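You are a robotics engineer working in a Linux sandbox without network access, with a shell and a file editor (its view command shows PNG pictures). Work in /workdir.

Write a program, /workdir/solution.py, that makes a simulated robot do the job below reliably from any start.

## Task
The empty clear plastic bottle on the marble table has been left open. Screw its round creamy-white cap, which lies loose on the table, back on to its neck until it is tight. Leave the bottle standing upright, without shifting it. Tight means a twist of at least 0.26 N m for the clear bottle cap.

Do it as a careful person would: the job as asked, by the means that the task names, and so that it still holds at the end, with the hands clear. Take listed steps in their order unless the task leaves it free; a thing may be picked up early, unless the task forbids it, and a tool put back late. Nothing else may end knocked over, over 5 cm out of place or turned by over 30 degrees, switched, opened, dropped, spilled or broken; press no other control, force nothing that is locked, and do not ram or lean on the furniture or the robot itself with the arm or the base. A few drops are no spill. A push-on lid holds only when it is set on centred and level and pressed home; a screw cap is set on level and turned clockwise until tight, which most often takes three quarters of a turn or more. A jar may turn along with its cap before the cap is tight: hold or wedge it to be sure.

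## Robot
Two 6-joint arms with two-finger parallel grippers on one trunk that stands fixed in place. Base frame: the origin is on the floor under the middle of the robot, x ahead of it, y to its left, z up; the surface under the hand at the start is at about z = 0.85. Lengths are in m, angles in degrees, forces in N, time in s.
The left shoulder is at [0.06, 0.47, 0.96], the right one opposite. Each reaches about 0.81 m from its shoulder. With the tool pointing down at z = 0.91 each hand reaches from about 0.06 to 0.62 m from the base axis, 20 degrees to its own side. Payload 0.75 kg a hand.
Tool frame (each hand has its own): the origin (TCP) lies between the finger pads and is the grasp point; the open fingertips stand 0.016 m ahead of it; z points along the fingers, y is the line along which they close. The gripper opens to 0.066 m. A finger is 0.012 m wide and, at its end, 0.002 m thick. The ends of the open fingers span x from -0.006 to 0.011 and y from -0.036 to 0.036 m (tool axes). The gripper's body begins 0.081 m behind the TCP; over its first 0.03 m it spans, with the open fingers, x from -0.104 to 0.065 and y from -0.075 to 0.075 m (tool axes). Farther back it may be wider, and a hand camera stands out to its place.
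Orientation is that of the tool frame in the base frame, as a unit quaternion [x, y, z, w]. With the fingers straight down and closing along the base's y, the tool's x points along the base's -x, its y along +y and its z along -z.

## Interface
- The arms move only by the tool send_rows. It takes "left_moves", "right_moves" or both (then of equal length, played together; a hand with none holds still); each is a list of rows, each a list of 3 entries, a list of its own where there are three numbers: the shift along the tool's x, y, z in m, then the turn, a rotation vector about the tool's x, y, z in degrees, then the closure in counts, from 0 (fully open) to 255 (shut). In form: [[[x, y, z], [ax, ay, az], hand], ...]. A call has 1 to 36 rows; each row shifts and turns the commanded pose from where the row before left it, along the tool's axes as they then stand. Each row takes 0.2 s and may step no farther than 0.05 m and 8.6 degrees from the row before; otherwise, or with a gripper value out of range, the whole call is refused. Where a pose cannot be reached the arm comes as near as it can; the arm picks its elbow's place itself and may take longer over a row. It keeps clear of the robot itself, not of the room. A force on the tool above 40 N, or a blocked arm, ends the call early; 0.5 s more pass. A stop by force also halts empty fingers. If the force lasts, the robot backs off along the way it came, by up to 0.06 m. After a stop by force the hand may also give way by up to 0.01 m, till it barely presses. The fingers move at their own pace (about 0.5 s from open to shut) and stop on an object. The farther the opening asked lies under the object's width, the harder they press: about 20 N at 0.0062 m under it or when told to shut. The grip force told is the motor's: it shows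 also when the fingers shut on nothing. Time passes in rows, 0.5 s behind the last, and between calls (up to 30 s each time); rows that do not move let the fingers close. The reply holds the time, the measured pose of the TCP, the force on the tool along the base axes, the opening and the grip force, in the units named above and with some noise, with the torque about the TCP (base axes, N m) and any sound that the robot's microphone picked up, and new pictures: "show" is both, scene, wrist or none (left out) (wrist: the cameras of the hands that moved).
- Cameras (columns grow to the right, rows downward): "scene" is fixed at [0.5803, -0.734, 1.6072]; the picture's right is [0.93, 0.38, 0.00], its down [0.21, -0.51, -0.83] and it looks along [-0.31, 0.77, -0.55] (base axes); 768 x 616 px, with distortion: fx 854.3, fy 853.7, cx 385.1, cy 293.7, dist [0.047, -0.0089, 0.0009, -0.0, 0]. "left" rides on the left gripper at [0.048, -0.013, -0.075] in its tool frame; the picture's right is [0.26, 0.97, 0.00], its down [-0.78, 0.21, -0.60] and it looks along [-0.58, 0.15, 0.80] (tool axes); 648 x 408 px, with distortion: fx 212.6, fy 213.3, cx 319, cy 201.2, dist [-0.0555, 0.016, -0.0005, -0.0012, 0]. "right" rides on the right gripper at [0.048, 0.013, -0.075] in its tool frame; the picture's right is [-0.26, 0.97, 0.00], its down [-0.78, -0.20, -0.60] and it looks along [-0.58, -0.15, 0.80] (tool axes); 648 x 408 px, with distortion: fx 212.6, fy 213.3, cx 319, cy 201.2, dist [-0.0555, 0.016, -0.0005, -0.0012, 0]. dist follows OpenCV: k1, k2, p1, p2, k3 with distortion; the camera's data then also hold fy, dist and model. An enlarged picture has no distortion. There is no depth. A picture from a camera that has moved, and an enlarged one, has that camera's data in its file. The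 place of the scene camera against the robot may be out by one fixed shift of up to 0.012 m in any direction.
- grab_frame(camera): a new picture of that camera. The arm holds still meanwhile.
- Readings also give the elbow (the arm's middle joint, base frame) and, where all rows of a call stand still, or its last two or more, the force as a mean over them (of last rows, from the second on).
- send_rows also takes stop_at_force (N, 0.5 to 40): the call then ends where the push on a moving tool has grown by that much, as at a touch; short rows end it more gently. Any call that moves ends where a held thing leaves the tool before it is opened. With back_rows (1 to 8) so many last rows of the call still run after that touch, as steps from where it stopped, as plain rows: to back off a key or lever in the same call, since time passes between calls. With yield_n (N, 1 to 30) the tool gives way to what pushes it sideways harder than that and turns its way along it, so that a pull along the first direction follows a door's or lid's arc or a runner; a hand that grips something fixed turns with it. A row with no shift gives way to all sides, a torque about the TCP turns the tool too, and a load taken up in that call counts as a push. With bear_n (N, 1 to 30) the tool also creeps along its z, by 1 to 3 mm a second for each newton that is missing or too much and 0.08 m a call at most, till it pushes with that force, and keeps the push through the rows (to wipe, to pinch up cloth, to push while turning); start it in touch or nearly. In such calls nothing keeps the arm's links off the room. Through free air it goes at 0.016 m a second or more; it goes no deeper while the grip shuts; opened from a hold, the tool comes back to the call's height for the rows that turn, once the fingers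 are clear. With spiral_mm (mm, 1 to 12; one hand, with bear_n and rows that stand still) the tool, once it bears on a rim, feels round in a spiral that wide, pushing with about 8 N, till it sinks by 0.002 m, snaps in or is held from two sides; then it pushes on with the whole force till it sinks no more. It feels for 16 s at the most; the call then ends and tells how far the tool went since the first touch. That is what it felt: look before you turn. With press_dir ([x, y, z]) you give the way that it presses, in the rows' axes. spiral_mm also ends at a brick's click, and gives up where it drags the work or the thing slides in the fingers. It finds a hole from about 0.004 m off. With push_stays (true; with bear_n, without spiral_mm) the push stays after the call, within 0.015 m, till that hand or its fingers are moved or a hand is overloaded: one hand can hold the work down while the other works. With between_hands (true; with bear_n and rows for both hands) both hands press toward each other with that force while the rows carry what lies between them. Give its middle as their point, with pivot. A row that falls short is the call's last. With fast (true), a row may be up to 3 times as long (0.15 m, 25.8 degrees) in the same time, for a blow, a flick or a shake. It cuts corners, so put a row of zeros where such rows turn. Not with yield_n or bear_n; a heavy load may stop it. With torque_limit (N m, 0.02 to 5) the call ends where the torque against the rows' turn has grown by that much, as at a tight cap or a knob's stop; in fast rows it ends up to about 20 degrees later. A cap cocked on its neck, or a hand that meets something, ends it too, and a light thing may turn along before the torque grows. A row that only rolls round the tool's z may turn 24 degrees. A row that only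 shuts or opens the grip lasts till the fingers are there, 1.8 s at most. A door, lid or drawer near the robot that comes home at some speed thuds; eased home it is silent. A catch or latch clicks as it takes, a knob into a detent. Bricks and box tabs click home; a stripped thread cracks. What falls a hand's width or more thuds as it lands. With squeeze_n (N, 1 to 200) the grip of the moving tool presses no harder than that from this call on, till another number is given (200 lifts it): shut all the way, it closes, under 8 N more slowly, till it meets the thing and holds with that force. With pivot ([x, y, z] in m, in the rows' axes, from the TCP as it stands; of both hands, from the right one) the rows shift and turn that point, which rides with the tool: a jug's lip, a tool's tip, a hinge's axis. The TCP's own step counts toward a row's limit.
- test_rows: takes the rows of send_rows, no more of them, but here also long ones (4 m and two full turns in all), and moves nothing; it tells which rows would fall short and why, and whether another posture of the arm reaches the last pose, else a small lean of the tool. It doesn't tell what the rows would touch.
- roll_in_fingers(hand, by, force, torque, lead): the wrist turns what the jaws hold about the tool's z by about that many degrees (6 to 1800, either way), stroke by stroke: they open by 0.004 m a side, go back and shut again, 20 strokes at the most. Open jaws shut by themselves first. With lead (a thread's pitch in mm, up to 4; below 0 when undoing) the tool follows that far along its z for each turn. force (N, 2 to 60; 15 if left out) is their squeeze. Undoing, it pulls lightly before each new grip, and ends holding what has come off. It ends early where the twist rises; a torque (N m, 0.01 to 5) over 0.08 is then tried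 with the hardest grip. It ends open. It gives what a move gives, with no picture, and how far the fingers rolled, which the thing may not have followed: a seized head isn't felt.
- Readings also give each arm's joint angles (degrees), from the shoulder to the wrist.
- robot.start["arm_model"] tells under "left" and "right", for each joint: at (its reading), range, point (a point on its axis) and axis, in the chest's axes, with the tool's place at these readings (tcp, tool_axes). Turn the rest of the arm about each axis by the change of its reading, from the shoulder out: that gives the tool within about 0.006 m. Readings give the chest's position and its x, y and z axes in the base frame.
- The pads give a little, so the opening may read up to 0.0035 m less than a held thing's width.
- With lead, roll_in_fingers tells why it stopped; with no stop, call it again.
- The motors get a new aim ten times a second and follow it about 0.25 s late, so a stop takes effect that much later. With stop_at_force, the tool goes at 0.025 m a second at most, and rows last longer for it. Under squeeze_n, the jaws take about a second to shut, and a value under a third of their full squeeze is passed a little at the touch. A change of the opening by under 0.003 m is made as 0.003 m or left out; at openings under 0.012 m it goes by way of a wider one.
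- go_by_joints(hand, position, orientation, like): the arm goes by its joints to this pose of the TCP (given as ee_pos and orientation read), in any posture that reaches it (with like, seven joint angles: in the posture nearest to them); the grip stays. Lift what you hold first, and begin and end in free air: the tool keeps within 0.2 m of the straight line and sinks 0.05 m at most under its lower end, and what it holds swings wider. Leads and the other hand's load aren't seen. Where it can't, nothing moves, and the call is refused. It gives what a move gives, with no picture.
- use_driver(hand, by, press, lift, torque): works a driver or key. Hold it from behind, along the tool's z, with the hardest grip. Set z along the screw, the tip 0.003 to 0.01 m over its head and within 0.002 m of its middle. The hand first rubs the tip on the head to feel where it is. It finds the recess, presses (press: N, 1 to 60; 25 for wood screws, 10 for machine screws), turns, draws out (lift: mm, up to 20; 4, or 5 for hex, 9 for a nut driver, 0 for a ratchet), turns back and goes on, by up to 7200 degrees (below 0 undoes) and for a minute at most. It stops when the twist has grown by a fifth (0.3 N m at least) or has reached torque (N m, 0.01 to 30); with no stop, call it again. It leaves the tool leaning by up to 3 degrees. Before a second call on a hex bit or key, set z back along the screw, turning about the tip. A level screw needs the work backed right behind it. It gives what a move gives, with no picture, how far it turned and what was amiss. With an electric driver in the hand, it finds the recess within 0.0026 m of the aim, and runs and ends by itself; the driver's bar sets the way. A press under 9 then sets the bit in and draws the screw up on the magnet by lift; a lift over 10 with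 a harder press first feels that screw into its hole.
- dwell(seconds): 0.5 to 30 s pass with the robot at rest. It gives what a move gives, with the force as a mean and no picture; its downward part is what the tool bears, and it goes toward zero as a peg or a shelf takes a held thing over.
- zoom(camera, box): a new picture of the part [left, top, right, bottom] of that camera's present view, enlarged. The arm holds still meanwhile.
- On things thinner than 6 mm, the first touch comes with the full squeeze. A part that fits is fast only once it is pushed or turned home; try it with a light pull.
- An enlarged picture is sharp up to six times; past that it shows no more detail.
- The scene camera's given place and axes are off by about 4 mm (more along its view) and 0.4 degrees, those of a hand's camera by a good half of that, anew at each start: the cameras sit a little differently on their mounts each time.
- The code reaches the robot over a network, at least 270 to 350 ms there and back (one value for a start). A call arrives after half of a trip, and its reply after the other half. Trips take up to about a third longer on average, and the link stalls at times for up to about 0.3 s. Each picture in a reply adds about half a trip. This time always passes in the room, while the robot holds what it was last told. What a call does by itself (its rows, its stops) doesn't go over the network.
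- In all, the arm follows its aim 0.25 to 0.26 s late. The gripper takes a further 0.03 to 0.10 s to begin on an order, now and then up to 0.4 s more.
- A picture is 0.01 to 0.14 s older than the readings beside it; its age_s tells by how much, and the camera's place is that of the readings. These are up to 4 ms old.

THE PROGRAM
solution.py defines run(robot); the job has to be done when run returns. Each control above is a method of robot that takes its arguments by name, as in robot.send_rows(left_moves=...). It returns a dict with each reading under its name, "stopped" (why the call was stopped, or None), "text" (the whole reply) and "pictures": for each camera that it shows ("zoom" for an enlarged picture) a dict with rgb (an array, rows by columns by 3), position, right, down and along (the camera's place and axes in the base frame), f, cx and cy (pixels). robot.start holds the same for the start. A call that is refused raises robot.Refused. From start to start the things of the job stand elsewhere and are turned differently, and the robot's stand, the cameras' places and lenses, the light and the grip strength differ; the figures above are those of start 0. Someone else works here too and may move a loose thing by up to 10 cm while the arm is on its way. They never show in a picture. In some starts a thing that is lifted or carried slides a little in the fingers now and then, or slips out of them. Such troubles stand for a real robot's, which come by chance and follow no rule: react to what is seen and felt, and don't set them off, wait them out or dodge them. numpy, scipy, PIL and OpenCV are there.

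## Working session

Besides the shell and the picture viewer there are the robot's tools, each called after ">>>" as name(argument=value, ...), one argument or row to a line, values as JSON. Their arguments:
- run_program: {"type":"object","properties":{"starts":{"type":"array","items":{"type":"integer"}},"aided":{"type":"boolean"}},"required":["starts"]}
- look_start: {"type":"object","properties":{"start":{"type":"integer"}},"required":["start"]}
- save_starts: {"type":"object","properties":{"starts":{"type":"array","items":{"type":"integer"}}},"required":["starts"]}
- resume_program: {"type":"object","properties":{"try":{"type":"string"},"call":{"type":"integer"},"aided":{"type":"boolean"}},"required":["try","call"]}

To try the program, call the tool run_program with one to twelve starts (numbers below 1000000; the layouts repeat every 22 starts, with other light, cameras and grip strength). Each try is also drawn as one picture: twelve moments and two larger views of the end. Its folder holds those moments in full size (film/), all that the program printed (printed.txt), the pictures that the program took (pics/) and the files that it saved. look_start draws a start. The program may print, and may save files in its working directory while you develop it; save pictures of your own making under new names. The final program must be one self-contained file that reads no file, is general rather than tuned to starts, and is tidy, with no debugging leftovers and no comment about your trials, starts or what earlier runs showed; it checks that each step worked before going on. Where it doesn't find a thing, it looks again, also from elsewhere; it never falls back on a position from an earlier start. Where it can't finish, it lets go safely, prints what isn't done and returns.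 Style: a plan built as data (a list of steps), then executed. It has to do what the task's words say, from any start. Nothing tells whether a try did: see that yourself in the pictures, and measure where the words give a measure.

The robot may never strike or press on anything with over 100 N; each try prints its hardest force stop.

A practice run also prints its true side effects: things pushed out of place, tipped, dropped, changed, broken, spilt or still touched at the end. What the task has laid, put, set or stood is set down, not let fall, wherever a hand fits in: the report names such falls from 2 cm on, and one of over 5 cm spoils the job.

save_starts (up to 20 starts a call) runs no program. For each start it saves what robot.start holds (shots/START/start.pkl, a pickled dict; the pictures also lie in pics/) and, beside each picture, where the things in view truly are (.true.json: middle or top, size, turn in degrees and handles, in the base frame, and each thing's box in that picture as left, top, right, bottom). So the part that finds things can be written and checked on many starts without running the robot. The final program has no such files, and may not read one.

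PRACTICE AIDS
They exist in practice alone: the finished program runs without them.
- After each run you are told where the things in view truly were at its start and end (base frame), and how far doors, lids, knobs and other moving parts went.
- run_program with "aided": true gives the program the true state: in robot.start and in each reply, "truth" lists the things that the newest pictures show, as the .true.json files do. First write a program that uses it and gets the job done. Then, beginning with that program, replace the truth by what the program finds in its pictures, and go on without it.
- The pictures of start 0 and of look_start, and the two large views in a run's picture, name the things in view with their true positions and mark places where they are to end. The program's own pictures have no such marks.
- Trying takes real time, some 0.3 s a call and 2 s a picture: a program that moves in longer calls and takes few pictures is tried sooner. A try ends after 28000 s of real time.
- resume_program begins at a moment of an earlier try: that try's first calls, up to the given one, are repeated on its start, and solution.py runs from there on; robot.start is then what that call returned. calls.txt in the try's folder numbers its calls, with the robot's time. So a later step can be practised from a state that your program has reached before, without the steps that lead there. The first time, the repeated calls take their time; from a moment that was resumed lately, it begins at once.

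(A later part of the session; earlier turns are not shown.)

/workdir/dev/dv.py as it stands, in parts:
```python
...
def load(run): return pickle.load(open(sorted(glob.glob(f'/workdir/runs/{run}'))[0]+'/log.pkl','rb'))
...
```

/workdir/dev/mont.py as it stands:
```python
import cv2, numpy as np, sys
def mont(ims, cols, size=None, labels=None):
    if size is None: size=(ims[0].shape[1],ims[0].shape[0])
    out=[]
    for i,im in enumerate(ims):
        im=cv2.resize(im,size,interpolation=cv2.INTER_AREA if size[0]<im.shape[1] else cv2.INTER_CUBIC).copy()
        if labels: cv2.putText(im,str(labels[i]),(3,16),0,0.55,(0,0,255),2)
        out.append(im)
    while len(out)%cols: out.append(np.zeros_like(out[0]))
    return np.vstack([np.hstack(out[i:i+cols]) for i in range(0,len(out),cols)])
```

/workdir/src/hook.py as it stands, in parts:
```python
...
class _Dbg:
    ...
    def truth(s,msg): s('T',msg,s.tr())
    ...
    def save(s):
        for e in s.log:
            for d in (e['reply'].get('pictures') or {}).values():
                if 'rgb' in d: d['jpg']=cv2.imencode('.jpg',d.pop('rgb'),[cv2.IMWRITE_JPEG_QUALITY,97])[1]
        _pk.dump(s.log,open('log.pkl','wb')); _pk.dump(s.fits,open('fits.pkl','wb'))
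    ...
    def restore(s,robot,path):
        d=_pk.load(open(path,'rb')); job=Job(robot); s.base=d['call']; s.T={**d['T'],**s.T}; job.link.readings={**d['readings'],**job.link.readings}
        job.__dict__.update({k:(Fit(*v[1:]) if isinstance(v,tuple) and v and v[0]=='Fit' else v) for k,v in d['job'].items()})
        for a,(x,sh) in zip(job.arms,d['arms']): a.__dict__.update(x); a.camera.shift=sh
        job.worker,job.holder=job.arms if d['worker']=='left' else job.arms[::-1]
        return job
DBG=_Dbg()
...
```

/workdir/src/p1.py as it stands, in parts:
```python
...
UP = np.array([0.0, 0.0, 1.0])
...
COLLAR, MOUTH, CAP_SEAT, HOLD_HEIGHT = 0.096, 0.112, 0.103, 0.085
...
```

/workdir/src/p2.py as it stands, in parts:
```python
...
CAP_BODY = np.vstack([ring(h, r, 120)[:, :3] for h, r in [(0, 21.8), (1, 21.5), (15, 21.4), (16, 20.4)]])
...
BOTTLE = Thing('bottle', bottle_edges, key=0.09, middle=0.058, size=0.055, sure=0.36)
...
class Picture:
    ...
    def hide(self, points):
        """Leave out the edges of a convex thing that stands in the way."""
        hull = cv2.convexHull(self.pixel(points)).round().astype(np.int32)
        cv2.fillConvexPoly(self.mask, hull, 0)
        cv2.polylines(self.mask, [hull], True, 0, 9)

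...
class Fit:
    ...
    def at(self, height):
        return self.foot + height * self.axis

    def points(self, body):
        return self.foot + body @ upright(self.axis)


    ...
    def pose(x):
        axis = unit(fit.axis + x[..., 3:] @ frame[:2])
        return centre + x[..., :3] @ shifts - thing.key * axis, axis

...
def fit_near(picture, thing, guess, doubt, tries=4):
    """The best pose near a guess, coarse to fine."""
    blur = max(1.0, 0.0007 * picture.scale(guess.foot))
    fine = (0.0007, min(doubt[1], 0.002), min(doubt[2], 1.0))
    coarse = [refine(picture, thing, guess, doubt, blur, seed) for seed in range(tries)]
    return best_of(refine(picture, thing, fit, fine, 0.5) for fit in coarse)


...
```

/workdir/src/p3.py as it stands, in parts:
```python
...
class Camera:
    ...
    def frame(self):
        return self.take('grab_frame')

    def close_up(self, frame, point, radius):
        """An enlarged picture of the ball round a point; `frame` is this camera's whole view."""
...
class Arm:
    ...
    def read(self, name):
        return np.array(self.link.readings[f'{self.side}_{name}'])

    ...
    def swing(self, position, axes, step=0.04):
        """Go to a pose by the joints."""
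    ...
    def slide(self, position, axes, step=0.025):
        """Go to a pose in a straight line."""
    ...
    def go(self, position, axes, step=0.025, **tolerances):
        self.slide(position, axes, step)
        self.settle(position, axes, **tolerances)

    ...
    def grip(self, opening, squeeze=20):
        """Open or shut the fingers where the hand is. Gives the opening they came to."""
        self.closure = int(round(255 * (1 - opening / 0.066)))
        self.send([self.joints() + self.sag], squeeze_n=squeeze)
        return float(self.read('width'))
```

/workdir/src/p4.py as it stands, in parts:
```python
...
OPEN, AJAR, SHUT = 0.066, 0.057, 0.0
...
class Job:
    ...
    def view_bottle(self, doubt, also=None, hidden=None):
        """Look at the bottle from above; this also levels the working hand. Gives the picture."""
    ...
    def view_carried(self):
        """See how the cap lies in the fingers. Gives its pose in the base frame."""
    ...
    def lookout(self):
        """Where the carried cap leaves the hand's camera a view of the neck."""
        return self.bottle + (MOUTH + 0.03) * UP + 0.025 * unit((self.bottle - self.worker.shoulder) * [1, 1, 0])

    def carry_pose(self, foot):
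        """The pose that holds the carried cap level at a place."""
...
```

```bash
cd /workdir; cat src/hook.py src/x1.py src/x2.py src/x3.py; cat dev/mk dev/lg dev/sm.py dev/fits.py; ls runs | tail -20; python dev/sm.py 022
```

```text
import pickle as _pk, time as _time
np.set_printoptions(precision=4, suppress=True, linewidth=220)
class _Dbg:
    def __init__(s): s.f=open('log.txt','w'); s.log=[]; s.T={}; s.link=None; s.fits=[]; s.base=0
    def __call__(s,*a): print(f'[{s.base+len(s.log)-1}]',*a,file=s.f,flush=True)
    def rec(s,name,kw,r):
        for o in r.get('truth',[]) or []:
            if 'clear' in o['name']: s.T[o['name']]=o
        keep={k:v for k,v in r.items() if k not in('truth',)}
        s.log.append(dict(name=name,kw=kw,reply=keep,truth=dict(s.T),state={k:v for k,v in s.link.readings.items() if k not in('text','truth','arm_model','pictures')}))
        ex=[l for l in r['text'].split('\n') if not l.startswith(('left_','right_','chest','time')) and 'joints allow' not in l and 'f, cx' not in l and l!='taken' and 'stopped in' not in l and 'stops so far' not in l]
        if ex or r['stopped']: s('  #',name,r['stopped'],ex)
    def tr(s):
        return ' '.join(f"{k[-3:]}{o['centre']} y{o['yaw']} t{o['tilt']}" for k,o in sorted(s.T.items()))
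    def truth(s,msg): s('T',msg,s.tr())
    def fit(s,p,thing,fit,tag):
        o=s.T.get('clear bottle' if thing.name=='bottle' else 'clear bottle cap'); e=''
        if o: e=((fit.at(0.056 if thing.name=='bottle' else 0.008)-o['centre'])*1000).round(1)
        s('fit',thing.name,tag,round(fit.score,2),fit.foot,np.degrees(fit.axis[:2]).round(1),e)
        F=facing(fit.foot,fit.axis,p.eye); s.fits.append((len(s.log)-1,f'{thing.name} {fit.score:.2f}',p.pixel(fit.foot+thing.edges(F@(p.eye-fit.foot))[:,:3]@F),dict(eye=p.eye,axes=p.axes,foot=fit.foot,axis=fit.axis)))
    def fingers(s,ps,a,A,w,sc,p,R):
        s('fingers',round(sc,2),(R.T@(a-p)*1000).round(1),turn_vector(R.T@A).round(1))
        for q in ps:
            i=[k for k,e in enumerate(s.log) if any(d is q.data for d in (e['reply'].get('pictures') or {}).values())][0]
            s.fits.append((i,f'fingers {sc:.2f}',q.pixel(a+finger_edges(A.T@(q.eye-a),w)[:,:3]@A.T),dict(eye=q.eye,axes=q.axes,p=a,R=A,w=w)))
    def save(s):
        for e in s.log:
            for d in (e['reply'].get('pictures') or {}).values():
                if 'rgb' in d: d['jpg']=cv2.imencode('.jpg',d.pop('rgb'),[cv2.IMWRITE_JPEG_QUALITY,97])[1]
        _pk.dump(s.log,open('log.pkl','wb')); _pk.dump(s.fits,open('fits.pkl','wb'))
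    def keep(s,job,name):
        d=dict(job={k:v for k,v in job.__dict__.items() if k not in('link','arms','scene','worker','holder')},worker=job.worker.side,T=s.T,call=s.base+len(s.log)-1,readings={k:v for k,v in job.link.readings.items() if k!='pictures'},
               arms=[({k:v for k,v in a.__dict__.items() if k not in('link','camera')},a.camera.shift) for a in job.arms])
        d['job']={k:(('Fit',v.foot,v.axis) if isinstance(v,Fit) else v) for k,v in d['job'].items()}
        _pk.dump(d,open(name+'.pkl','wb')); s('KEEP',name)
    def restore(s,robot,path):
        d=_pk.load(open(path,'rb')); job=Job(robot); s.base=d['call']; s.T={**d['T'],**s.T}; job.link.readings={**d['readings'],**job.link.readings}
        job.__dict__.update({k:(Fit(*v[1:]) if isinstance(v,tuple) and v and v[0]=='Fit' else v) for k,v in d['job'].items()})
        for a,(x,sh) in zip(job.arms,d['arms']): a.__dict__.update(x); a.camera.shift=sh
        job.worker,job.holder=job.arms if d['worker']=='left' else job.arms[::-1]
        return job
DBG=_Dbg()
_init,_call=Link.__init__,Link.call
def _i(s,robot): _init(s,robot); DBG.link=s; DBG.rec('start',{},{**robot.start,'pictures':{}})
def _c(s,control,**kw): r=_call(s,control,**kw); DBG.rec(control,kw,r); return r
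Link.__init__,Link.call=_i,_c
def run(robot):
    job=Job(robot); names=[s.name for s in PLAN]; i=0; n=0
    try:
        while i<len(PLAN):
            st=PLAN[i]; DBG('==',st.name,job.link.readings['time_s'])
            try:
                st.action(job); DBG.keep(job,f'k{i}'); i+=1
            except (Failed,robot.Refused) as e:
                DBG('FAILED',e); DBG.truth(''); print('FAILED',st.name,':',e); n+=1
                if n>3: break
                i=names.index(getattr(e,'resume',None) or st.resume)
    finally: DBG.save()
def run(robot):
    job=DBG.restore(robot,'/workdir/runs/014_start0/measure_neck.pkl')
    try:
        for name in 'pick_cap set_cap_on'.split():
            DBG('==',name,job.link.readings['time_s']); getattr(job,name)(); DBG.keep(job,name)
    except Failed as e: DBG('FAILED',e); print('FAILED',e)
    finally: DBG.save()
def run(robot):
    job=DBG.restore(robot,'/workdir/runs/015_start0/set_cap_on.pkl')
    arm=job.worker; side=arm.side
    def rows(rs,msg='',**kw):
        r=job.link.call('send_rows',**{side+'_moves':[[a,b,255] for a,b in rs]+[[[0,0,0],[0,0,0],255]]*3},**kw)
        p,R=arm.pose(); arm.aim=arm.joints()+arm.sag
        DBG.truth(f"{msg} q6 {arm.read('joint angles')[6]} z {(p-job.bottle)[2]*1000:.1f} Fz {arm.read('contact_force')[2]} Tz {arm.read('wrist_torque')[2]}")
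        return arm.read('wrist_torque')[2]
    O=[0,0,0]
    try:
        first,last=job.stroke_range()
        h=arm.heading(job.bottle)
        z=CAP_SEAT+CAP_HEIGHT/2+GRASP[2]-0.001
        axes=hand_axes(h,0,first+10)
        c=job.bottle+z*UP
        arm.go(c+0.02*UP,axes)
        for tilt in (2,3.5,5):
            DBG('=== tilt',tilt)
            arm.go(c,axes,step=0.008,along=0.001)
            w=arm.grip(SHUT); DBG.truth(f'grip {w}')
            arm.go(c+0.005*UP,axes,step=0.003,along=0.001); DBG.truth('lifted')
            A=axes@turn([tilt,0,0])
            arm.go(c+0.005*UP+axes@GRASP-A@GRASP,A,step=0.003,along=0.001); DBG.truth('tilted')
            rows([(O,O)]*8,'pressed',bear_n=5)
            n=0
            for k in range(6):
                n+=1
                if rows([(O,[0,0,10])]*2,bear_n=4)>0.25: break
            rows([([0,0,-0.00011],[0,0,-10])]*(2*n),'back')
            arm.grip(0.056); DBG.truth('open')
    except Failed as e: DBG('FAILED',e); print('FAILED',e)
    finally: DBG.save()
#!/bin/bash
cd /workdir; cat src/p1.py src/p2.py src/p3.py src/p4.py src/hook.py src/${1}.py > solution.py; python -c "import ast;ast.parse(open('solution.py').read())" && wc -l solution.py
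#!/bin/bash
cd /workdir; d=$(ls -d runs/${1}* | tail -1); echo $d; cat $d/log.txt | sed 's/  */ /g; s/, {}//g'
import sys,glob,re,pickle,numpy as np
for d in sorted(glob.glob(f'/workdir/runs/{sys.argv[1]}*'),key=lambda d:int(d.split('start')[1])):
    try: T=open(d+'/log.txt').read().split('\n')
    except Exception: continue
    def tr(l):
        m=re.search(r'tle\[(.*?)\] y(\S+) t(\d+) cap\[(.*?)\] y(\S+) t(\d+)',l)
        return (np.array(eval(m[1])),float(m[2]),int(m[3]),np.array(eval(m[4])),float(m[5]),int(m[6])) if m else None
    o=[d.split('/')[-1]]; b0=None; y0=None; tw=[]
    for l in T:
        t=tr(l); w=l.split()
        if ' fingers ' in l: o.append('F'+w[2])
        if 'T before grip' in l and t: b0=t[0]
        if 'light grip' in l: o.append(f'w{float(w[4])*1000:.0f}')
        if ' grasp ' in l: o.append('g'+','.join(re.findall(r'-?\d+\.?\d*',l.split('grasp')[1].replace('float64',''))[i][:5] for i in (0,2)))
        if 'T hover' in l and t: o.append('hov'+str(((t[3]-t[0]-[0,0,.068])*1000).round().astype(int).tolist()).replace(' ','')+f't{t[5]}')
        if 'T down' in l or 'T spiral' in l: o.append(f'{w[2][0]}{float(w[3])*1000:.0f}'+(f'/{(t[3][2]-t[0][2])*1000+48:.0f}t{t[5]}' if t else ''))
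        if 'T released' in l and t: y0=t[4]-t[1]; o.append(f'rel t{t[5]}')
        if ' stroke ' in l: o.append('lean'+w[2])
        if 'T turned' in l: tw.append((w[3],w[7]))
        if 'FAILED' in l: o.append('!!'+l.split('FAILED')[1][:45]+'|')
        if 'passed its limit' in l: o.append('!!FORCE'+w[0])
        if 'out of reach' in l: o.append('!!REACH'+w[0])
        if 'T worker up' in l and t and b0 is not None: o.append(f'sh{np.linalg.norm(t[0]-b0)*1000:.0f}')
        if 'T end' in l:
            o.append(f'turned {tw[-1][0] if tw else None} tw {[x[1] for x in tw[-3:]]}'.replace("'",''))
            if t and y0 is not None: o.append(f'true {(y0-t[4]+t[1])%360:.0f} z{t[3][2]} t{t[2]} sh{np.linalg.norm(t[0]-b0)*1000:.0f}')
    print(' '.join(o))
from dv import *
d=sorted(glob.glob(f'runs/{sys.argv[1]}'))[-1]; L=pickle.load(open(d+'/log.pkl','rb')); F=pickle.load(open(d+'/fits.pkl','rb'))
sel=F[slice(*[int(a) if a else None for a in sys.argv[2].split(':')])] if len(sys.argv)>2 else F
S=int(sys.argv[3]) if len(sys.argv)>3 else 300; ims=[];lab=[]
for i,name,u,_ in sel:
    im=cv2.imdecode(pic(L,i)['jpg'],1)[...,::-1]; H,W=im.shape[:2]
    lo=np.clip(u.min(0)-25,0,[W-20,H-20]).astype(int); hi=np.clip(u.max(0)+25,lo+20,[W,H]).astype(int); im=im[lo[1]:hi[1],lo[0]:hi[0]]; k=S/max(im.shape[:2])
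    im=cv2.resize(np.ascontiguousarray(im),None,fx=k,fy=k,interpolation=cv2.INTER_CUBIC)
    for p in np.clip((u-lo+.5)*k-.5,-999,9999): cv2.circle(im,(int(p[0]*16),int(p[1]*16)),12,(0,0,255),-1,cv2.LINE_AA,4)
    c=np.zeros((S+1,S+1,3),np.uint8); c[:im.shape[0],:im.shape[1]]=im; ims.append(c); lab.append(f'{i} {name}')
cv2.imwrite('view/a.png',mont(ims,min(len(ims),1800//S),None,lab))
010_start7
011_start3
012_start4
013_start0
014_start0
015_start0
016_start0
017_start0
018_start0
019_start0
020_start0
021_start1
021_start2
021_start20
022_start1
022_start2
022_start20
022_start3
022_start4
022_start5
022_start1 F0.22 F0.34 w53 g0.068,6 hov[-4,1,1]t0 d112/112t1 s110/110t9 !! the cap does not go over the neck| hov[-4,1,-1]t2 d112/111t2 s111/111t3 !! the cap does not go over the neck| hov[-4,1,-1]t3 d111/111t3 s106/105t16 rel t0 lean0 sh6 turned 277 tw [0.27, 0.38, 0.41] true 277 z0.957 t0 sh6
022_start2 F0.29 F0.35 w55 g0.028,30 hov[2,0,-1]t1 d112/111t3 s108/105t19 !! the cap does not go over the neck| !! the bottle is not where it was| !! the right hand was stopped on its way| !! the cap is nowhere to be seen|
022_start3 F0.4 F0.44 w56 !! the right hand cannot get at the cap| !! the bottle is not where it was| F0.35 F0.44 w58 g0.022,21 hov[0,-2,1]t1 d112/112t1 s104/103t5 rel t0 lean0 sh7 turned 278 tw [0.25, 0.38, 0.40] true 279 z0.957 t0 sh6
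022_start4 F0.35 F0.34 w54 g0.014,21 hov[-1,2,2]t3 d111/112t2 s110/106t17 !! the cap does not go over the neck| !! the bottle is not where it was| !! the cap is nowhere to be seen| !! the left hand was stopped on its way|
022_start5 !! the bottle is not where it was| F0.36 F0.46 w58 !! the left hand cannot get at the cap| F0.38 F0.44 w53 !! the left hand cannot get at the cap| F0.42 F0.42 w56 !! the left hand cannot get at the cap|
022_start20 F0.31 F0.44 w54 g0.018,21 hov[1,1,2]t1 d111/112t2 s101/102t0 rel t0 lean14 sh11 turned 285 tw [0.27, 0.36, 0.48] true 285 z0.957 t0 sh11
```

```bash
cd /workdir; dev/lg 022_start1 | grep -v "KEEP" | sed -n 1,140p | cut -c1-230
```

```text
runs/022_start1
[0] == clear the view 0.0
[2] == find the bottle and the cap 4.3
[4] search bottle scene [0.36 0. 0.85] [0.59, 0.59, 0.55, 0.16, 0.15]
[5] fit bottle scene 0.65 [ 0.2697 -0.0121 0.8474] [-0.3 0.1] [ 1.4 6. -2.6]
[8] search cap scene [0.36 0. 0.85] [0.69, 0.27, 0.21, 0.21, 0.19]
[9] fit cap scene 0.84 [ 0.471 -0.0341 0.8498] [-1.2 0. ] [ 0.8 5.9 -0.2]
[10] == look the bottle over 4.3
[13] fit bottle view 0.66 [ 0.2532 -0.0164 0.8499] [ 3.4 -1.2] [-11.5 0.4 -0.2]
[16] fit bottle view 0.58 [ 0.2645 -0.0219 0.8509] [0.4 0. ] [-3.2 -3.9 0.9]
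[16] == hold the bottle 13.6
[17] by joints [ 67.3492 -27.0982 157.9164 0.0546 -38.7669 -0.0988] [ 67.1005 -26.3063 157.6983 -0.088 -37.6105 -0.0441] 18.5
[21] fit bottle view 0.53 [ 0.2638 -0.0237 0.851 ] [0.2 0. ] [-3.9 -5.6 1. ]
[24] fit bottle view 0.51 [ 0.2641 -0.0243 0.8522] [-0. 0.3] [-3.9 -6. 2.2]
[24] fingers 0.22 [-10.9 19.5 2.2] [ 4.6 -0.1 -1.9]
[25] settle left [-1.7 -4.3 -1.6] [ 0.2 -0.1 -0.2] [ 0.8 -1.2 -0. 1. -0.5 -0.4]
[26] settle left [-0. 0.2 -1.1] [ 0.4 0.4 -0. ] [ 0.6 -1.2 -0. 0.5 -0.4 -0.2]
[29] fit bottle view 0.48 [ 0.2642 -0.0233 0.8506] [-0.1 -0.7] [-3.8 -6. 0.6]
[32] fit bottle view 0.52 [ 0.2657 -0.0263 0.85 ] [-0.1 1. ] [-2.4 -7.4 0. ]
[32] fingers 0.34 [-3.2 18.7 1.8] [-1.9 2.9 0.1]
[33] settle left [2.8 0.6 0.1] [-0.3 0.3 -0.3] [ 0.7 -0.9 -0.1 0.8 -0.5 -0.1]
[34] settle left [1.2 0. 0. ] [-0.3 -0.1 0.3] [ 0.8 -0.9 -0.1 1.3 -0.1 -0.6]
[34] T before grip tle[0.268, -0.018, 0.906] y-8.0 t0 cap[0.47, -0.04, 0.858] y-90.0 t0
[35] T light grip 0.053 tle[0.265, -0.019, 0.906] y-8.0 t0 cap[0.47, -0.04, 0.858] y-90.0 t0
[37] T pressed 0.0493 [ 0.2481 -0.0306 0.9345] [-0.7 6. 6.8] tle[0.265, -0.02, 0.906] y-9.0 t0 cap[0.47, -0.04, 0.858] y-90.0 t0
[37] == measure the neck 49.2
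[40] fit bottle view 0.53 [ 0.2634 -0.0225 0.851 ] [-0. -0.7] [-1.7 -2.2 1. ]
[43] fit bottle view 0.51 [ 0.2619 -0.0263 0.8504] [ 0.5 -0.7] [-3.6 -5. 0.4]
[43] neck [ 0.2629 -0.0262 0.8507 0.0019 -0.0006] [-1.1619 -3.7607 -0.0049] [-1.8696 -4.2584 0.0133]
[43] == find the cap 59.2
[48] search cap right [ 0.4711 -0.0339 0.85 ] [0.68, 0.41, 0.39, 0.33, 0.29]
[49] fit cap right 0.81 [ 0.4708 -0.0441 0.852 ] [ 1.2 -2.4] [ 1. -4.4 2. ]
[49] == pick up the cap 67.6
[49] grasp (np.float64(0.0687205749222901), 45.95861631348219, 6) 45.95861631348219
[53] fit cap right 0.77 [ 0.47 -0.0451 0.8523] [ 0.3 -0.7] [ 0. -5.2 2.3]
[56] fit cap right 0.73 [ 0.47 -0.0454 0.8519] [-0.6 0.9] [-0.1 -5.2 1.9]
[57] settle right [-1.6 -0.6 -3.2] [ 0.2 -0.2 -0.3] [-1.2 1.4 -7. -0.4 5. -0.9]
[58] settle right [0.9 0.7 2.3] [0.1 0.1 0.2] [-1.2 1.4 -6.4 -0.4 4.6 -0.6]
[59] settle right [0.9 1.2 2.2] [-0.1 0.1 -0.2] [-1.1 1.4 -6.1 -0.4 4.3 -0.7]
[60] settle right [-1.1 1.1 -2.8] [-0.3 -0.1 -0.3] [-1.1 1.4 -6.5 0.2 4.7 -0.9]
[61] settle right [-0.2 -1.1 -0.1] [ 0.4 -0.1 0.1] [-1.1 1.4 -6.3 -0.2 4.5 -0.8]
[61] T before pick tle[0.266, -0.022, 0.906] y-10.0 t0 cap[0.47, -0.04, 0.858] y-90.0 t0
[62] T picked 0.0429 tle[0.266, -0.023, 0.906] y-10.0 t0 cap[0.469, -0.039, 0.859] y-90.0 t0
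[63] T lifted tle[0.266, -0.022, 0.906] y-10.0 t0 cap[0.469, -0.044, 0.881] y-90.0 t1
[65] fit cap right 0.71 [ 0.4698 -0.0481 0.8748] [-0.6 0. ] [ 0.7 -4.1 0.8]
[65] carried [-0.0017 -0.0004 0.0115] [-4.772 0.7543]
[66] T up tle[0.266, -0.022, 0.906] y-10.0 t0 cap[0.443, -0.082, 1.012] y-91.0 t0
[66] == set the cap on the neck 89.7
[67] T over tle[0.266, -0.022, 0.906] y-10.0 t0 cap[0.277, 0.007, 1.019] y-72.0 t1
[69] fit cap right 0.75 [0.2764 0.0018 1.0115] [ 0.6 -0.8] [-0.5 -5.3 0.5]
[69] carried [-0.001 -0.0006 0.0124] [-5.0205 -1.1051]
[71] fit bottle view 0.6 [ 0.2607 -0.0271 0.8503] [0.1 0.2] [-5.1 -4.9 0.3]
[72] settle right [-0.7 -3. 2.4] [-0.3 0.4 -0.2] [-0.5 -0.3 -0.6 0.2 0.4 -0.8]
[73] settle right [-0.2 -1.9 3.1] [0. 0.4 0.4] [-0.7 -0.2 -0.7 0.3 0.5 -0.6]
[74] settle right [ 0.5 -0.1 1.6] [0. 0.2 0.1] [-0.7 0.3 -0.7 0.3 0.5 -0.6]
[75] settle right [-0.1 0.2 1.5] [ 0.1 -0.1 0.1] [-0.7 0.3 -0.7 0.2 0.4 -0.5]
[75] T hover tle[0.266, -0.023, 0.906] y-10.0 t0 cap[0.262, -0.022, 0.975] y-70.0 t0
[78] fit cap right 0.7 [ 0.262 -0.0251 0.9618] [ 1.2 -4. ] [-0.9 -4.6 -0.3]
[78] carried [-0.0017 -0.0004 0.0132] [-2.5229 -2.8864]
[78] T down 0.1116 tle[0.266, -0.023, 0.906] y-10.0 t0 cap[0.263, -0.021, 0.97] y-70.0 t1
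[79] # send_rows None ['the right tool went since the first touch: [0.0015, 0.0061, -0.0034]']
[81] fit cap right 0.71 [ 0.2637 -0.0222 0.9602] [1.9 9.2] [-1.1 -4.9 0.1]
[81] carried [-0.0001 -0.0005 0.011 ] [-17.9427 1.4525]
[81] T spiral 0.1099 tle[0.266, -0.023, 0.906] y-10.0 t0 cap[0.265, -0.016, 0.968] y-71.0 t9
[82] FAILED the cap does not go over the neck
[82] T tle[0.265, -0.023, 0.906] y-10.0 t0 cap[0.26, -0.027, 0.977] y-71.0 t4
[82] == set the cap on the neck 124.0
[83] T over tle[0.265, -0.023, 0.906] y-10.0 t0 cap[0.273, 0.001, 1.003] y-71.0 t4
[85] fit cap right 0.79 [ 0.2741 -0.0043 0.9951] [-2.5 1.2] [-0.2 -5.1 0. ]
[85] carried [-0.001 -0.0006 0.011 ] [-18.5489 2.3536]
[87] fit bottle view 0.45 [ 0.2587 -0.0257 0.8496] [ 1.2 -0.7] [-5.1 -3.5 -0.4]
[88] settle right [-0.1 -2.5 -2. ] [-0.2 -0.5 -0.3] [-0.7 -1.3 -1.2 0.5 -0.8 -0.9]
[89] settle right [ 0. -1. 0.2] [-0. -0.1 -0.2] [-0.9 -1.3 -1.1 0.6 -0.8 -1.3]
[90] settle right [0.7 0.1 0.2] [0.2 0.2 0.2] [-0.8 -1.3 -1.1 0.3 -0.4 -0.8]
[90] T hover tle[0.265, -0.023, 0.906] y-10.0 t0 cap[0.261, -0.022, 0.973] y-71.0 t2
[93] fit cap right 0.75 [ 0.2632 -0.027 0.962 ] [-0.7 1. ] [ 1.1 -4.9 1. ]
[93] carried [-0.0008 -0.0005 0.0109] [-20.2473 1.0666]
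[93] T down 0.1124 tle[0.266, -0.023, 0.906] y-10.0 t0 cap[0.262, -0.022, 0.969] y-70.0 t2
[94] # send_rows None ['the right tool went since the first touch: [-0.0009, -0.0002, -0.001]']
[96] fit cap right 0.77 [ 0.2629 -0.0279 0.961 ] [-1.7 2.7] [ 1.7 -5.5 -0. ]
[96] carried [-0.0003 -0.0003 0.0104] [-23.1906 2.2153]
[96] T spiral 0.1114 tle[0.265, -0.024, 0.906] y-10.0 t0 cap[0.261, -0.022, 0.969] y-72.0 t3
[97] FAILED the cap does not go over the neck
[97] T tle[0.265, -0.024, 0.906] y-10.0 t0 cap[0.26, -0.024, 0.977] y-71.0 t3
[97] == set the cap on the neck 156.2
[98] T over tle[0.265, -0.024, 0.906] y-10.0 t0 cap[0.272, -0.001, 1.0] y-71.0 t3
[100] fit cap right 0.75 [ 0.2737 -0.0061 0.9932] [-1.5 0.5] [ 1.5 -5.1 1.2]
[100] carried [-0.0009 -0.0003 0.0105] [-23.2541 1.7299]
[102] fit bottle view 0.42 [ 0.2614 -0.028 0.8502] [ 0.5 -0.1] [-3.1 -4.1 0.2]
[103] settle right [-0.5 -0.7 -1.3] [-0.2 -0.4 0.1] [-0.6 -3.1 -1.2 -0. -1.6 -0.9]
[104] settle right [ 1.3 -2.1 -1.3] [ 0.3 0.1 -0.1] [-0.8 -3.1 -1.2 -0.3 -1.3 -1. ]
[105] settle right [-0.9 -0.3 -1.3] [-0.1 -0.5 0.2] [-0.9 -3.1 -1.2 0. -1.5 -1.1]
[106] settle right [ 1.1 0.7 -0.6] [0.3 0.1 0.1] [-0.7 -3.1 -1.2 -0.5 -1.3 -0.5]
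[107] settle right [-1.2 1. -0.9] [-0. -0.6 -0.5] [-0.6 -3.1 -1.2 -0.4 -1.7 -0.9]
[108] settle right [ 1.2 0.1 -1. ] [ 0.1 0.2 -0.1] [-0.6 -3.1 -1.2 -0.6 -1.3 -0.9]
[109] settle right [ 0.3 0. -0.8] [-0.4 -0.2 0.6] [-0.7 -3.1 -1.2 0.1 -1.3 -0.9]
[109] T hover tle[0.265, -0.024, 0.906] y-10.0 t0 cap[0.261, -0.023, 0.973] y-71.0 t3
[112] fit cap right 0.78 [ 0.264 -0.0279 0.9613] [-2. 2.6] [ 1.7 -5.6 0.3]
[112] carried [-0.0002 -0.0001 0.0105] [-25.4976 2.0832]
[112] T down 0.1111 tle[0.265, -0.024, 0.906] y-10.0 t0 cap[0.262, -0.022, 0.969] y-70.0 t3
[113] # send_rows stopped in row 10 (right hand): it sank and bears again, or is held from two sides; the commanded pose is now the measured one ['the right tool went since the first touch: [0.0022, -0.0061, -0.0061]']
[115] fit cap right 0.77 [ 0.2676 -0.0317 0.9566] [ -8.2 -12.8] [ 2.4 -5.5 1.3]
[115] carried [-0.0008 -0.0006 0.0099] [-10.2584 2.0862]
[115] T spiral 0.1061 tle[0.264, -0.024, 0.906] y-10.0 t0 cap[0.264, -0.028, 0.963] y-73.0 t16
[117] T released tle[0.264, -0.024, 0.906] y-10.0 t0 cap[0.265, -0.024, 0.96] y-74.0 t0
[117] == screw the cap tight 195.8
[117] stroke 0 59.64884090170942 -100.35115909829058
[120] fit cap right 0.74 [ 0.263 -0.0286 0.9528] [ 0.3 -1.7] [-1.9 -4.9 0.8]
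[121] settle right [-0.9 -2.2 0.1] [-0. -0.2 -0.1] [ 0.2 -0. -0.2 0.1 0.3 0.2]
[122] settle right [-0.3 -0.5 -0.2] [ 0.1 -0.1 -0.1] [ 0.2 -0. -0.2 0.1 0.2 -0. ]
[122] T before regrip tle[0.265, -0.024, 0.906] y-10.0 t0 cap[0.265, -0.024, 0.96] y-74.0 t0
[124] T turned 23 torque 0.08 twist 0.00 holder -0.01 tle[0.265, -0.024, 0.906] y-10.0 t0 cap[0.265, -0.024, 0.96] y-97.0 t0
[125] T turned 47 torque 0.10 twist 0.01 holder -0.11 tle[0.265, -0.024, 0.906] y-10.0 t0 cap[0.265, -0.024, 0.96] y-121.0 t0
[126] T turned 71 torque 0.08 twist 0.00 holder -0.12 tle[0.265, -0.024, 0.906] y-10.0 t0 cap[0.265, -0.024, 0.959] y-145.0 t0
[127] T turned 95 torque 0.06 twist -0.02 holder -0.1 tle[0.265, -0.024, 0.906] y-10.0 t0 cap[0.265, -0.024, 0.959] y-169.0 t0
[128] T turned 119 torque 0.11 twist 0.03 holder -0.04 tle[0.265, -0.024, 0.906] y-10.0 t0 cap[0.265, -0.024, 0.959] y167.0 t0
[129] T turned 144 torque 0.04 twist -0.04 holder -0.01 tle[0.265, -0.024, 0.906] y-10.0 t0 cap[0.265, -0.024, 0.959] y142.0 t0
[130] T turned 160 torque 0.11 twist 0.03 holder -0.14 tle[0.265, -0.024, 0.906] y-10.0 t0 cap[0.265, -0.024, 0.958] y126.0 t0
[135] fit cap right 0.76 [ 0.2638 -0.0288 0.9513] [ 0.9 -2.5] [-1.1 -5.2 0.3]
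[136] settle right [-0.6 -1.3 -1. ] [-0.1 -0.1 0.2] [-0.1 -1.1 -0.9 0.2 0.8 -0.6]
[137] settle right [ 0.2 0.1 -1.8] [0.1 0. 0.2] [-0.1 -1.1 -0.9 0.2 1. -0.4]
[138] settle right [-0.9 0.6 0.7] [ 0.1 -0.4 -0. ] [-0. -1.1 -0.7 0.1 0.4 -0.3]
[139] settle right [1.6 1.2 0.6] [-0.1 0.3 -0.4] [ 0.1 -1.1 -0.7 0.1 0.8 -0.6]
[140] settle right [ 0.5 -0.6 0. ] [-0.1 0. -0.1] [ 0.1 -1.1 -0.7 0.1 1. -0.7]
[140] T before regrip tle[0.265, -0.024, 0.906] y-10.0 t0 cap[0.265, -0.024, 0.959] y126.0 t0
[142] T turned 183 torque 0.09 twist 0.00 holder -0.01 tle[0.266, -0.024, 0.906] y-10.0 t0 cap[0.266, -0.024, 0.958] y102.0 t0
[143] T turned 207 torque 0.12 twist 0.03 holder 0.0 tle[0.266, -0.024, 0.906] y-10.0 t0 cap[0.266, -0.024, 0.958] y79.0 t0
[144] T turned 231 torque 0.12 twist 0.02 holder -0.19 tle[0.265, -0.024, 0.906] y-10.0 t0 cap[0.265, -0.024, 0.958] y55.0 t0
[145] T turned 235 torque 0.06 twist -0.04 holder -0.06 tle[0.266, -0.024, 0.906] y-10.0 t0 cap[0.266, -0.024, 0.958] y51.0 t0
[146] T turned 239 torque 0.09 twist -0.01 holder -0.15 tle[0.266, -0.024, 0.906] y-10.0 t0 cap[0.266, -0.024, 0.958] y47.0 t0
[147] T turned 243 torque 0.12 twist 0.02 holder -0.02 tle[0.266, -0.024, 0.906] y-10.0 t0 cap[0.266, -0.024, 0.958] y43.0 t0
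[148] T turned 247 torque 0.10 twist 0.01 holder -0.16 tle[0.266, -0.024, 0.906] y-10.0 t0 cap[0.266, -0.024, 0.957] y38.0 t0
[149] T turned 251 torque 0.06 twist -0.03 holder -0.09 tle[0.266, -0.024, 0.906] y-10.0 t0 cap[0.266, -0.024, 0.957] y35.0 t0
[150] T turned 255 torque 0.11 twist 0.02 holder 0.04 tle[0.266, -0.024, 0.906] y-10.0 t0 cap[0.266, -0.024, 0.957] y31.0 t0
[151] T turned 259 torque 0.15 twist 0.06 holder -0.19 tle[0.266, -0.024, 0.906] y-10.0 t0 cap[0.266, -0.024, 0.957] y27.0 t0
[152] T turned 263 torque 0.23 twist 0.13 holder -0.09 tle[0.266, -0.024, 0.906] y-10.0 t0 cap[0.266, -0.024, 0.957] y23.0 t0
[153] T turned 266 torque 0.29 twist 0.20 holder -0.24 tle[0.266, -0.024, 0.906] y-10.0 t0 cap[0.266, -0.024, 0.957] y19.0 t0
[154] T turned 270 torque 0.37 twist 0.27 holder -0.34 tle[0.266, -0.024, 0.906] y-10.0 t0 cap[0.266, -0.024, 0.957] y16.0 t0
[155] T turned 274 torque 0.47 twist 0.38 holder -0.39 tle[0.266, -0.024, 0.906] y-10.0 t0 cap[0.266, -0.024, 0.957] y12.0 t0
[156] T turned 277 torque 0.50 twist 0.41 holder -0.39 tle[0.266, -0.024, 0.906] y-10.0 t0 cap[0.266, -0.024, 0.957] y9.0 t0
```

```bash
cd /workdir; cat dev/dv.py; python dev/fits.py 022_start1 17:26 600 2>&1 | tail -3
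```

```text
import pickle,glob,sys,time
sys.path.insert(0,'/workdir/dev')
import numpy as np, cv2
from mont import mont
np.set_printoptions(precision=4,suppress=True,linewidth=200)
def load(run): return pickle.load(open(sorted(glob.glob(f'/workdir/runs/{run}'))[0]+'/log.pkl','rb'))
def pic(L,i): return list(L[i]['reply']['pictures'].values())[0]
def zooms(L): return [i for i,e in enumerate(L) if e['name']=='zoom']
def tB(e): return np.array(e['truth']['clear bottle']['centre'])-[0,0,0.056]
def tC(e): return np.array(e['truth']['clear bottle cap']['centre'])-[0,0,0.008]
def draw(v,pts,size=380,enh=True,pad=15):
    u=v.pixel(pts); H,W=v.grey.shape; lo=np.clip(u.min(0)-pad,0,[W-20,H-20]).astype(int); hi=np.clip(u.max(0)+pad,lo+20,[W,H]).astype(int)
    im=cv2.cvtColor(np.clip(128+700*(v.grey-cv2.GaussianBlur(v.grey,(0,0),8)),0,255).astype(np.uint8),8) if enh else v.data['rgb'][...,::-1]
    im=im[lo[1]:hi[1],lo[0]:hi[0]]; S=size/max(im.shape[:2])
    im=cv2.resize(np.ascontiguousarray(im),None,fx=S,fy=S,interpolation=cv2.INTER_CUBIC)
    for p in np.clip((u-lo+.5)*S-.5,-999,9999): cv2.circle(im,(int(p[0]*16),int(p[1]*16)),16,(0,0,255),-1,cv2.LINE_AA,4)
    c=np.zeros((size+1,size+1,3),np.uint8); c[:im.shape[0],:im.shape[1]]=im; return c
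SS=(1,2,3,4,5,7,10,14,15,20)
```

View /workdir/view/a.png

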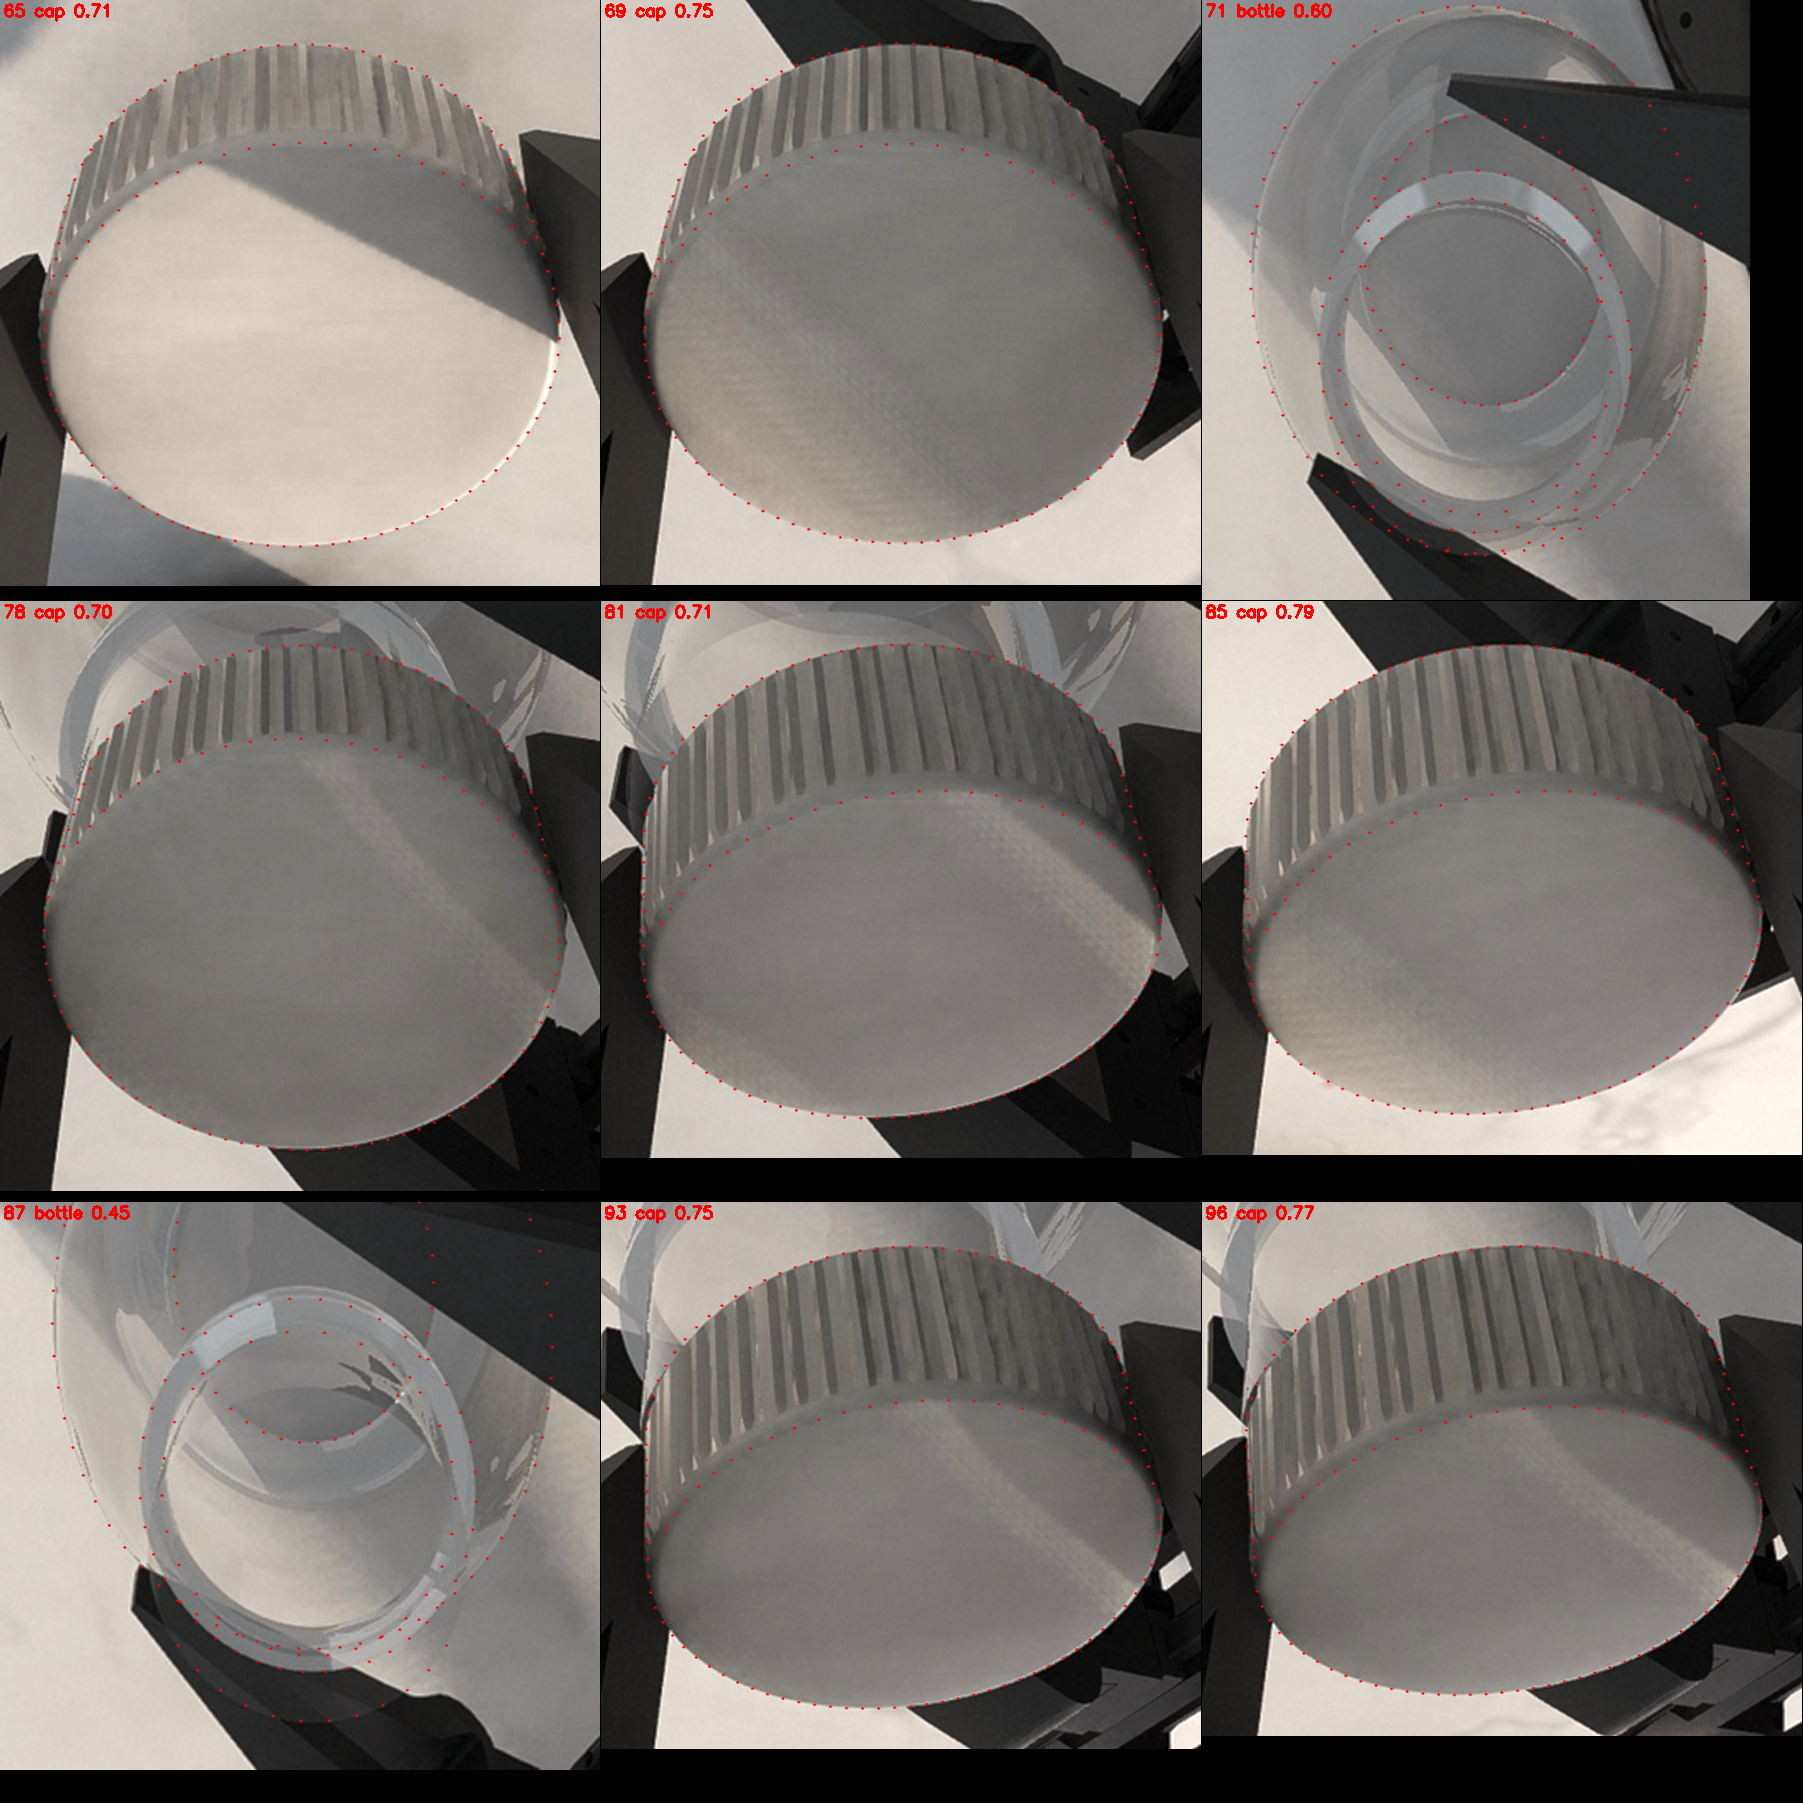

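```bash
cd /workdir; grep -H "KEEP k6" runs/022_*/log.txt; python - <<'E'
import re
s=open('src/hook.py').read()
s=s.replace("""    def restore(s,robot,path):
        d=_pk""","""    def restore(s,robot,path=None):
        if path is None:
            import glob
            def miss(p):
                r=_pk.load(open(p,'rb'))['readings']; return sum(np.abs(np.array(r[k])-robot.start[k]).sum() for k in('left_joint angles','right_joint angles','time_s'))
            path=min([p for p in glob.glob('/workdir/runs/*/k*.pkl') if p.split('/')[3]>'022'],key=miss); print(path,miss(path))
        d=_pk""")
open('src/hook.py','w').write(s)
E
cat > src/x2.py <<'E'
def run(robot):
    job=DBG.restore(robot); arm=job.worker
    def sight(tag):
        cap=job.view_carried()
        p,R=arm.pose(); guess=Fit(job.bottle,UP)
        picture=arm.camera.close_up(arm.camera.frame(),guess.at(0.07),0.05); picture.hide(cap.points(CAP_BODY))
        fit=fit_near(picture,BOTTLE,guess,(0.002,0.001,0.5),tries=6); DBG.fit(picture,BOTTLE,fit,'sight')
        off=cap.foot-fit.at(MOUTH)
        DBG.truth(f'{tag} off {(off*1000).round(1)} s{fit.score:.2f} tilt {np.degrees(cap.axis-fit.axis)[:2].round(1)} Fz {arm.read("contact_force")[2]}')
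        return off,fit
    try:
        arm.grip(SHUT,squeeze=40)
        arm.swing(*job.carry_pose(job.lookout()))
        job.view_bottle((0.004, 0.004, 1.5), hidden=job.view_carried().points(CAP_BODY))
        pos,axes=job.carry_pose(job.bottle + (MOUTH + 0.004) * UP)
        arm.go(pos,axes, step=0.01)
        off,fit=sight('hover'); job.bottle=fit.at(0.1)-0.1*UP
        centre=arm.pose()[0]-off
        for d in [(0,0),(0,0),(1,0),(-1,0),(0,1),(0,-1),(2,0),(-2,0),(0,2),(0,-2)]:
            c=centre+np.r_[d,0]/1000
            arm.slide(c+0.008*UP,axes)
            arm.go(c+0.003*UP,axes,across=0.0006,along=0.0015)
            sight(f'hov {d}')
            arm.slide(c-0.005*UP,axes,step=0.002)
            off,_=sight(f'dwn {d}')
        arm.slide(centre+0.008*UP,axes)
    except Failed as e: DBG('FAILED',e); print('FAILED',e)
    finally: DBG.save()
E
dev/mk x2
```

```text
runs/022_start1/log.txt:[66] KEEP k6
runs/022_start2/log.txt:[61] KEEP k6
runs/022_start20/log.txt:[64] KEEP k6
runs/022_start3/log.txt:[144] KEEP k6
runs/022_start4/log.txt:[62] KEEP k6
1121 solution.py
```

>>> resume_program(
  try="022_start1",
  call=66,
  aided=true,
)

```text
start 1: the program ran to its end; ended at 246 s after 161 calls; force stops 0; side effects: clear bottle is still touched; clear bottle/cap is still touched; picture: runs/023_start1/film.png
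truly, at the start (base frame, m): clear bottle middle [0.268, -0.018, 0.906], turned -8.0 degrees; clear bottle cap middle [0.47, -0.04, 0.858], turned -90.0 degrees; scale tare button middle [0.544, 0.015, 0.869], slid to -0.0 (shut 0.0, open 0.002); clean paper cup middle [0.55, 0.25, 0.892], turned -80.0 degrees; steel plate middle [0.583, -0.253, 0.864], turned -90.0 degrees; steel plate middle [0.583, -0.252, 0.86], turned -90.0 degrees; clean paper cup middle [0.54, 0.345, 0.892], turned -125.0 degrees; scale middle [0.63, 0.07, 0.859], turned -90.0 degrees; mint-stained paper cup middle [0.544, -0.416, 0.892], turned -90.0 degrees; short stirring stick middle [0.55, -0.419, 0.896], turned -3.0 degrees
truly, at the end (base frame, m): clear bottle middle [0.266, -0.023, 0.906], turned -10.0 degrees; clear bottle cap middle [0.264, -0.024, 0.97], turned -71.0 degrees; scale tare button middle [0.544, 0.015, 0.869], slid to -0.0 (shut 0.0, open 0.002); scale middle [0.63, 0.07, 0.859], turned -90.0 degrees; clean paper cup middle [0.55, 0.25, 0.892], turned -80.0 degrees; steel plate middle [0.583, -0.253, 0.864], turned -90.0 degrees; steel plate middle [0.583, -0.252, 0.86], turned -90.0 degrees
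truly, parts that move: scale tare button slides from 0 (shut) to 2 (open) mm: -0 at the start, -0 to -0 on the way, -0 at the end
/workdir/runs/022_start1/k6.pkl 0.0
```

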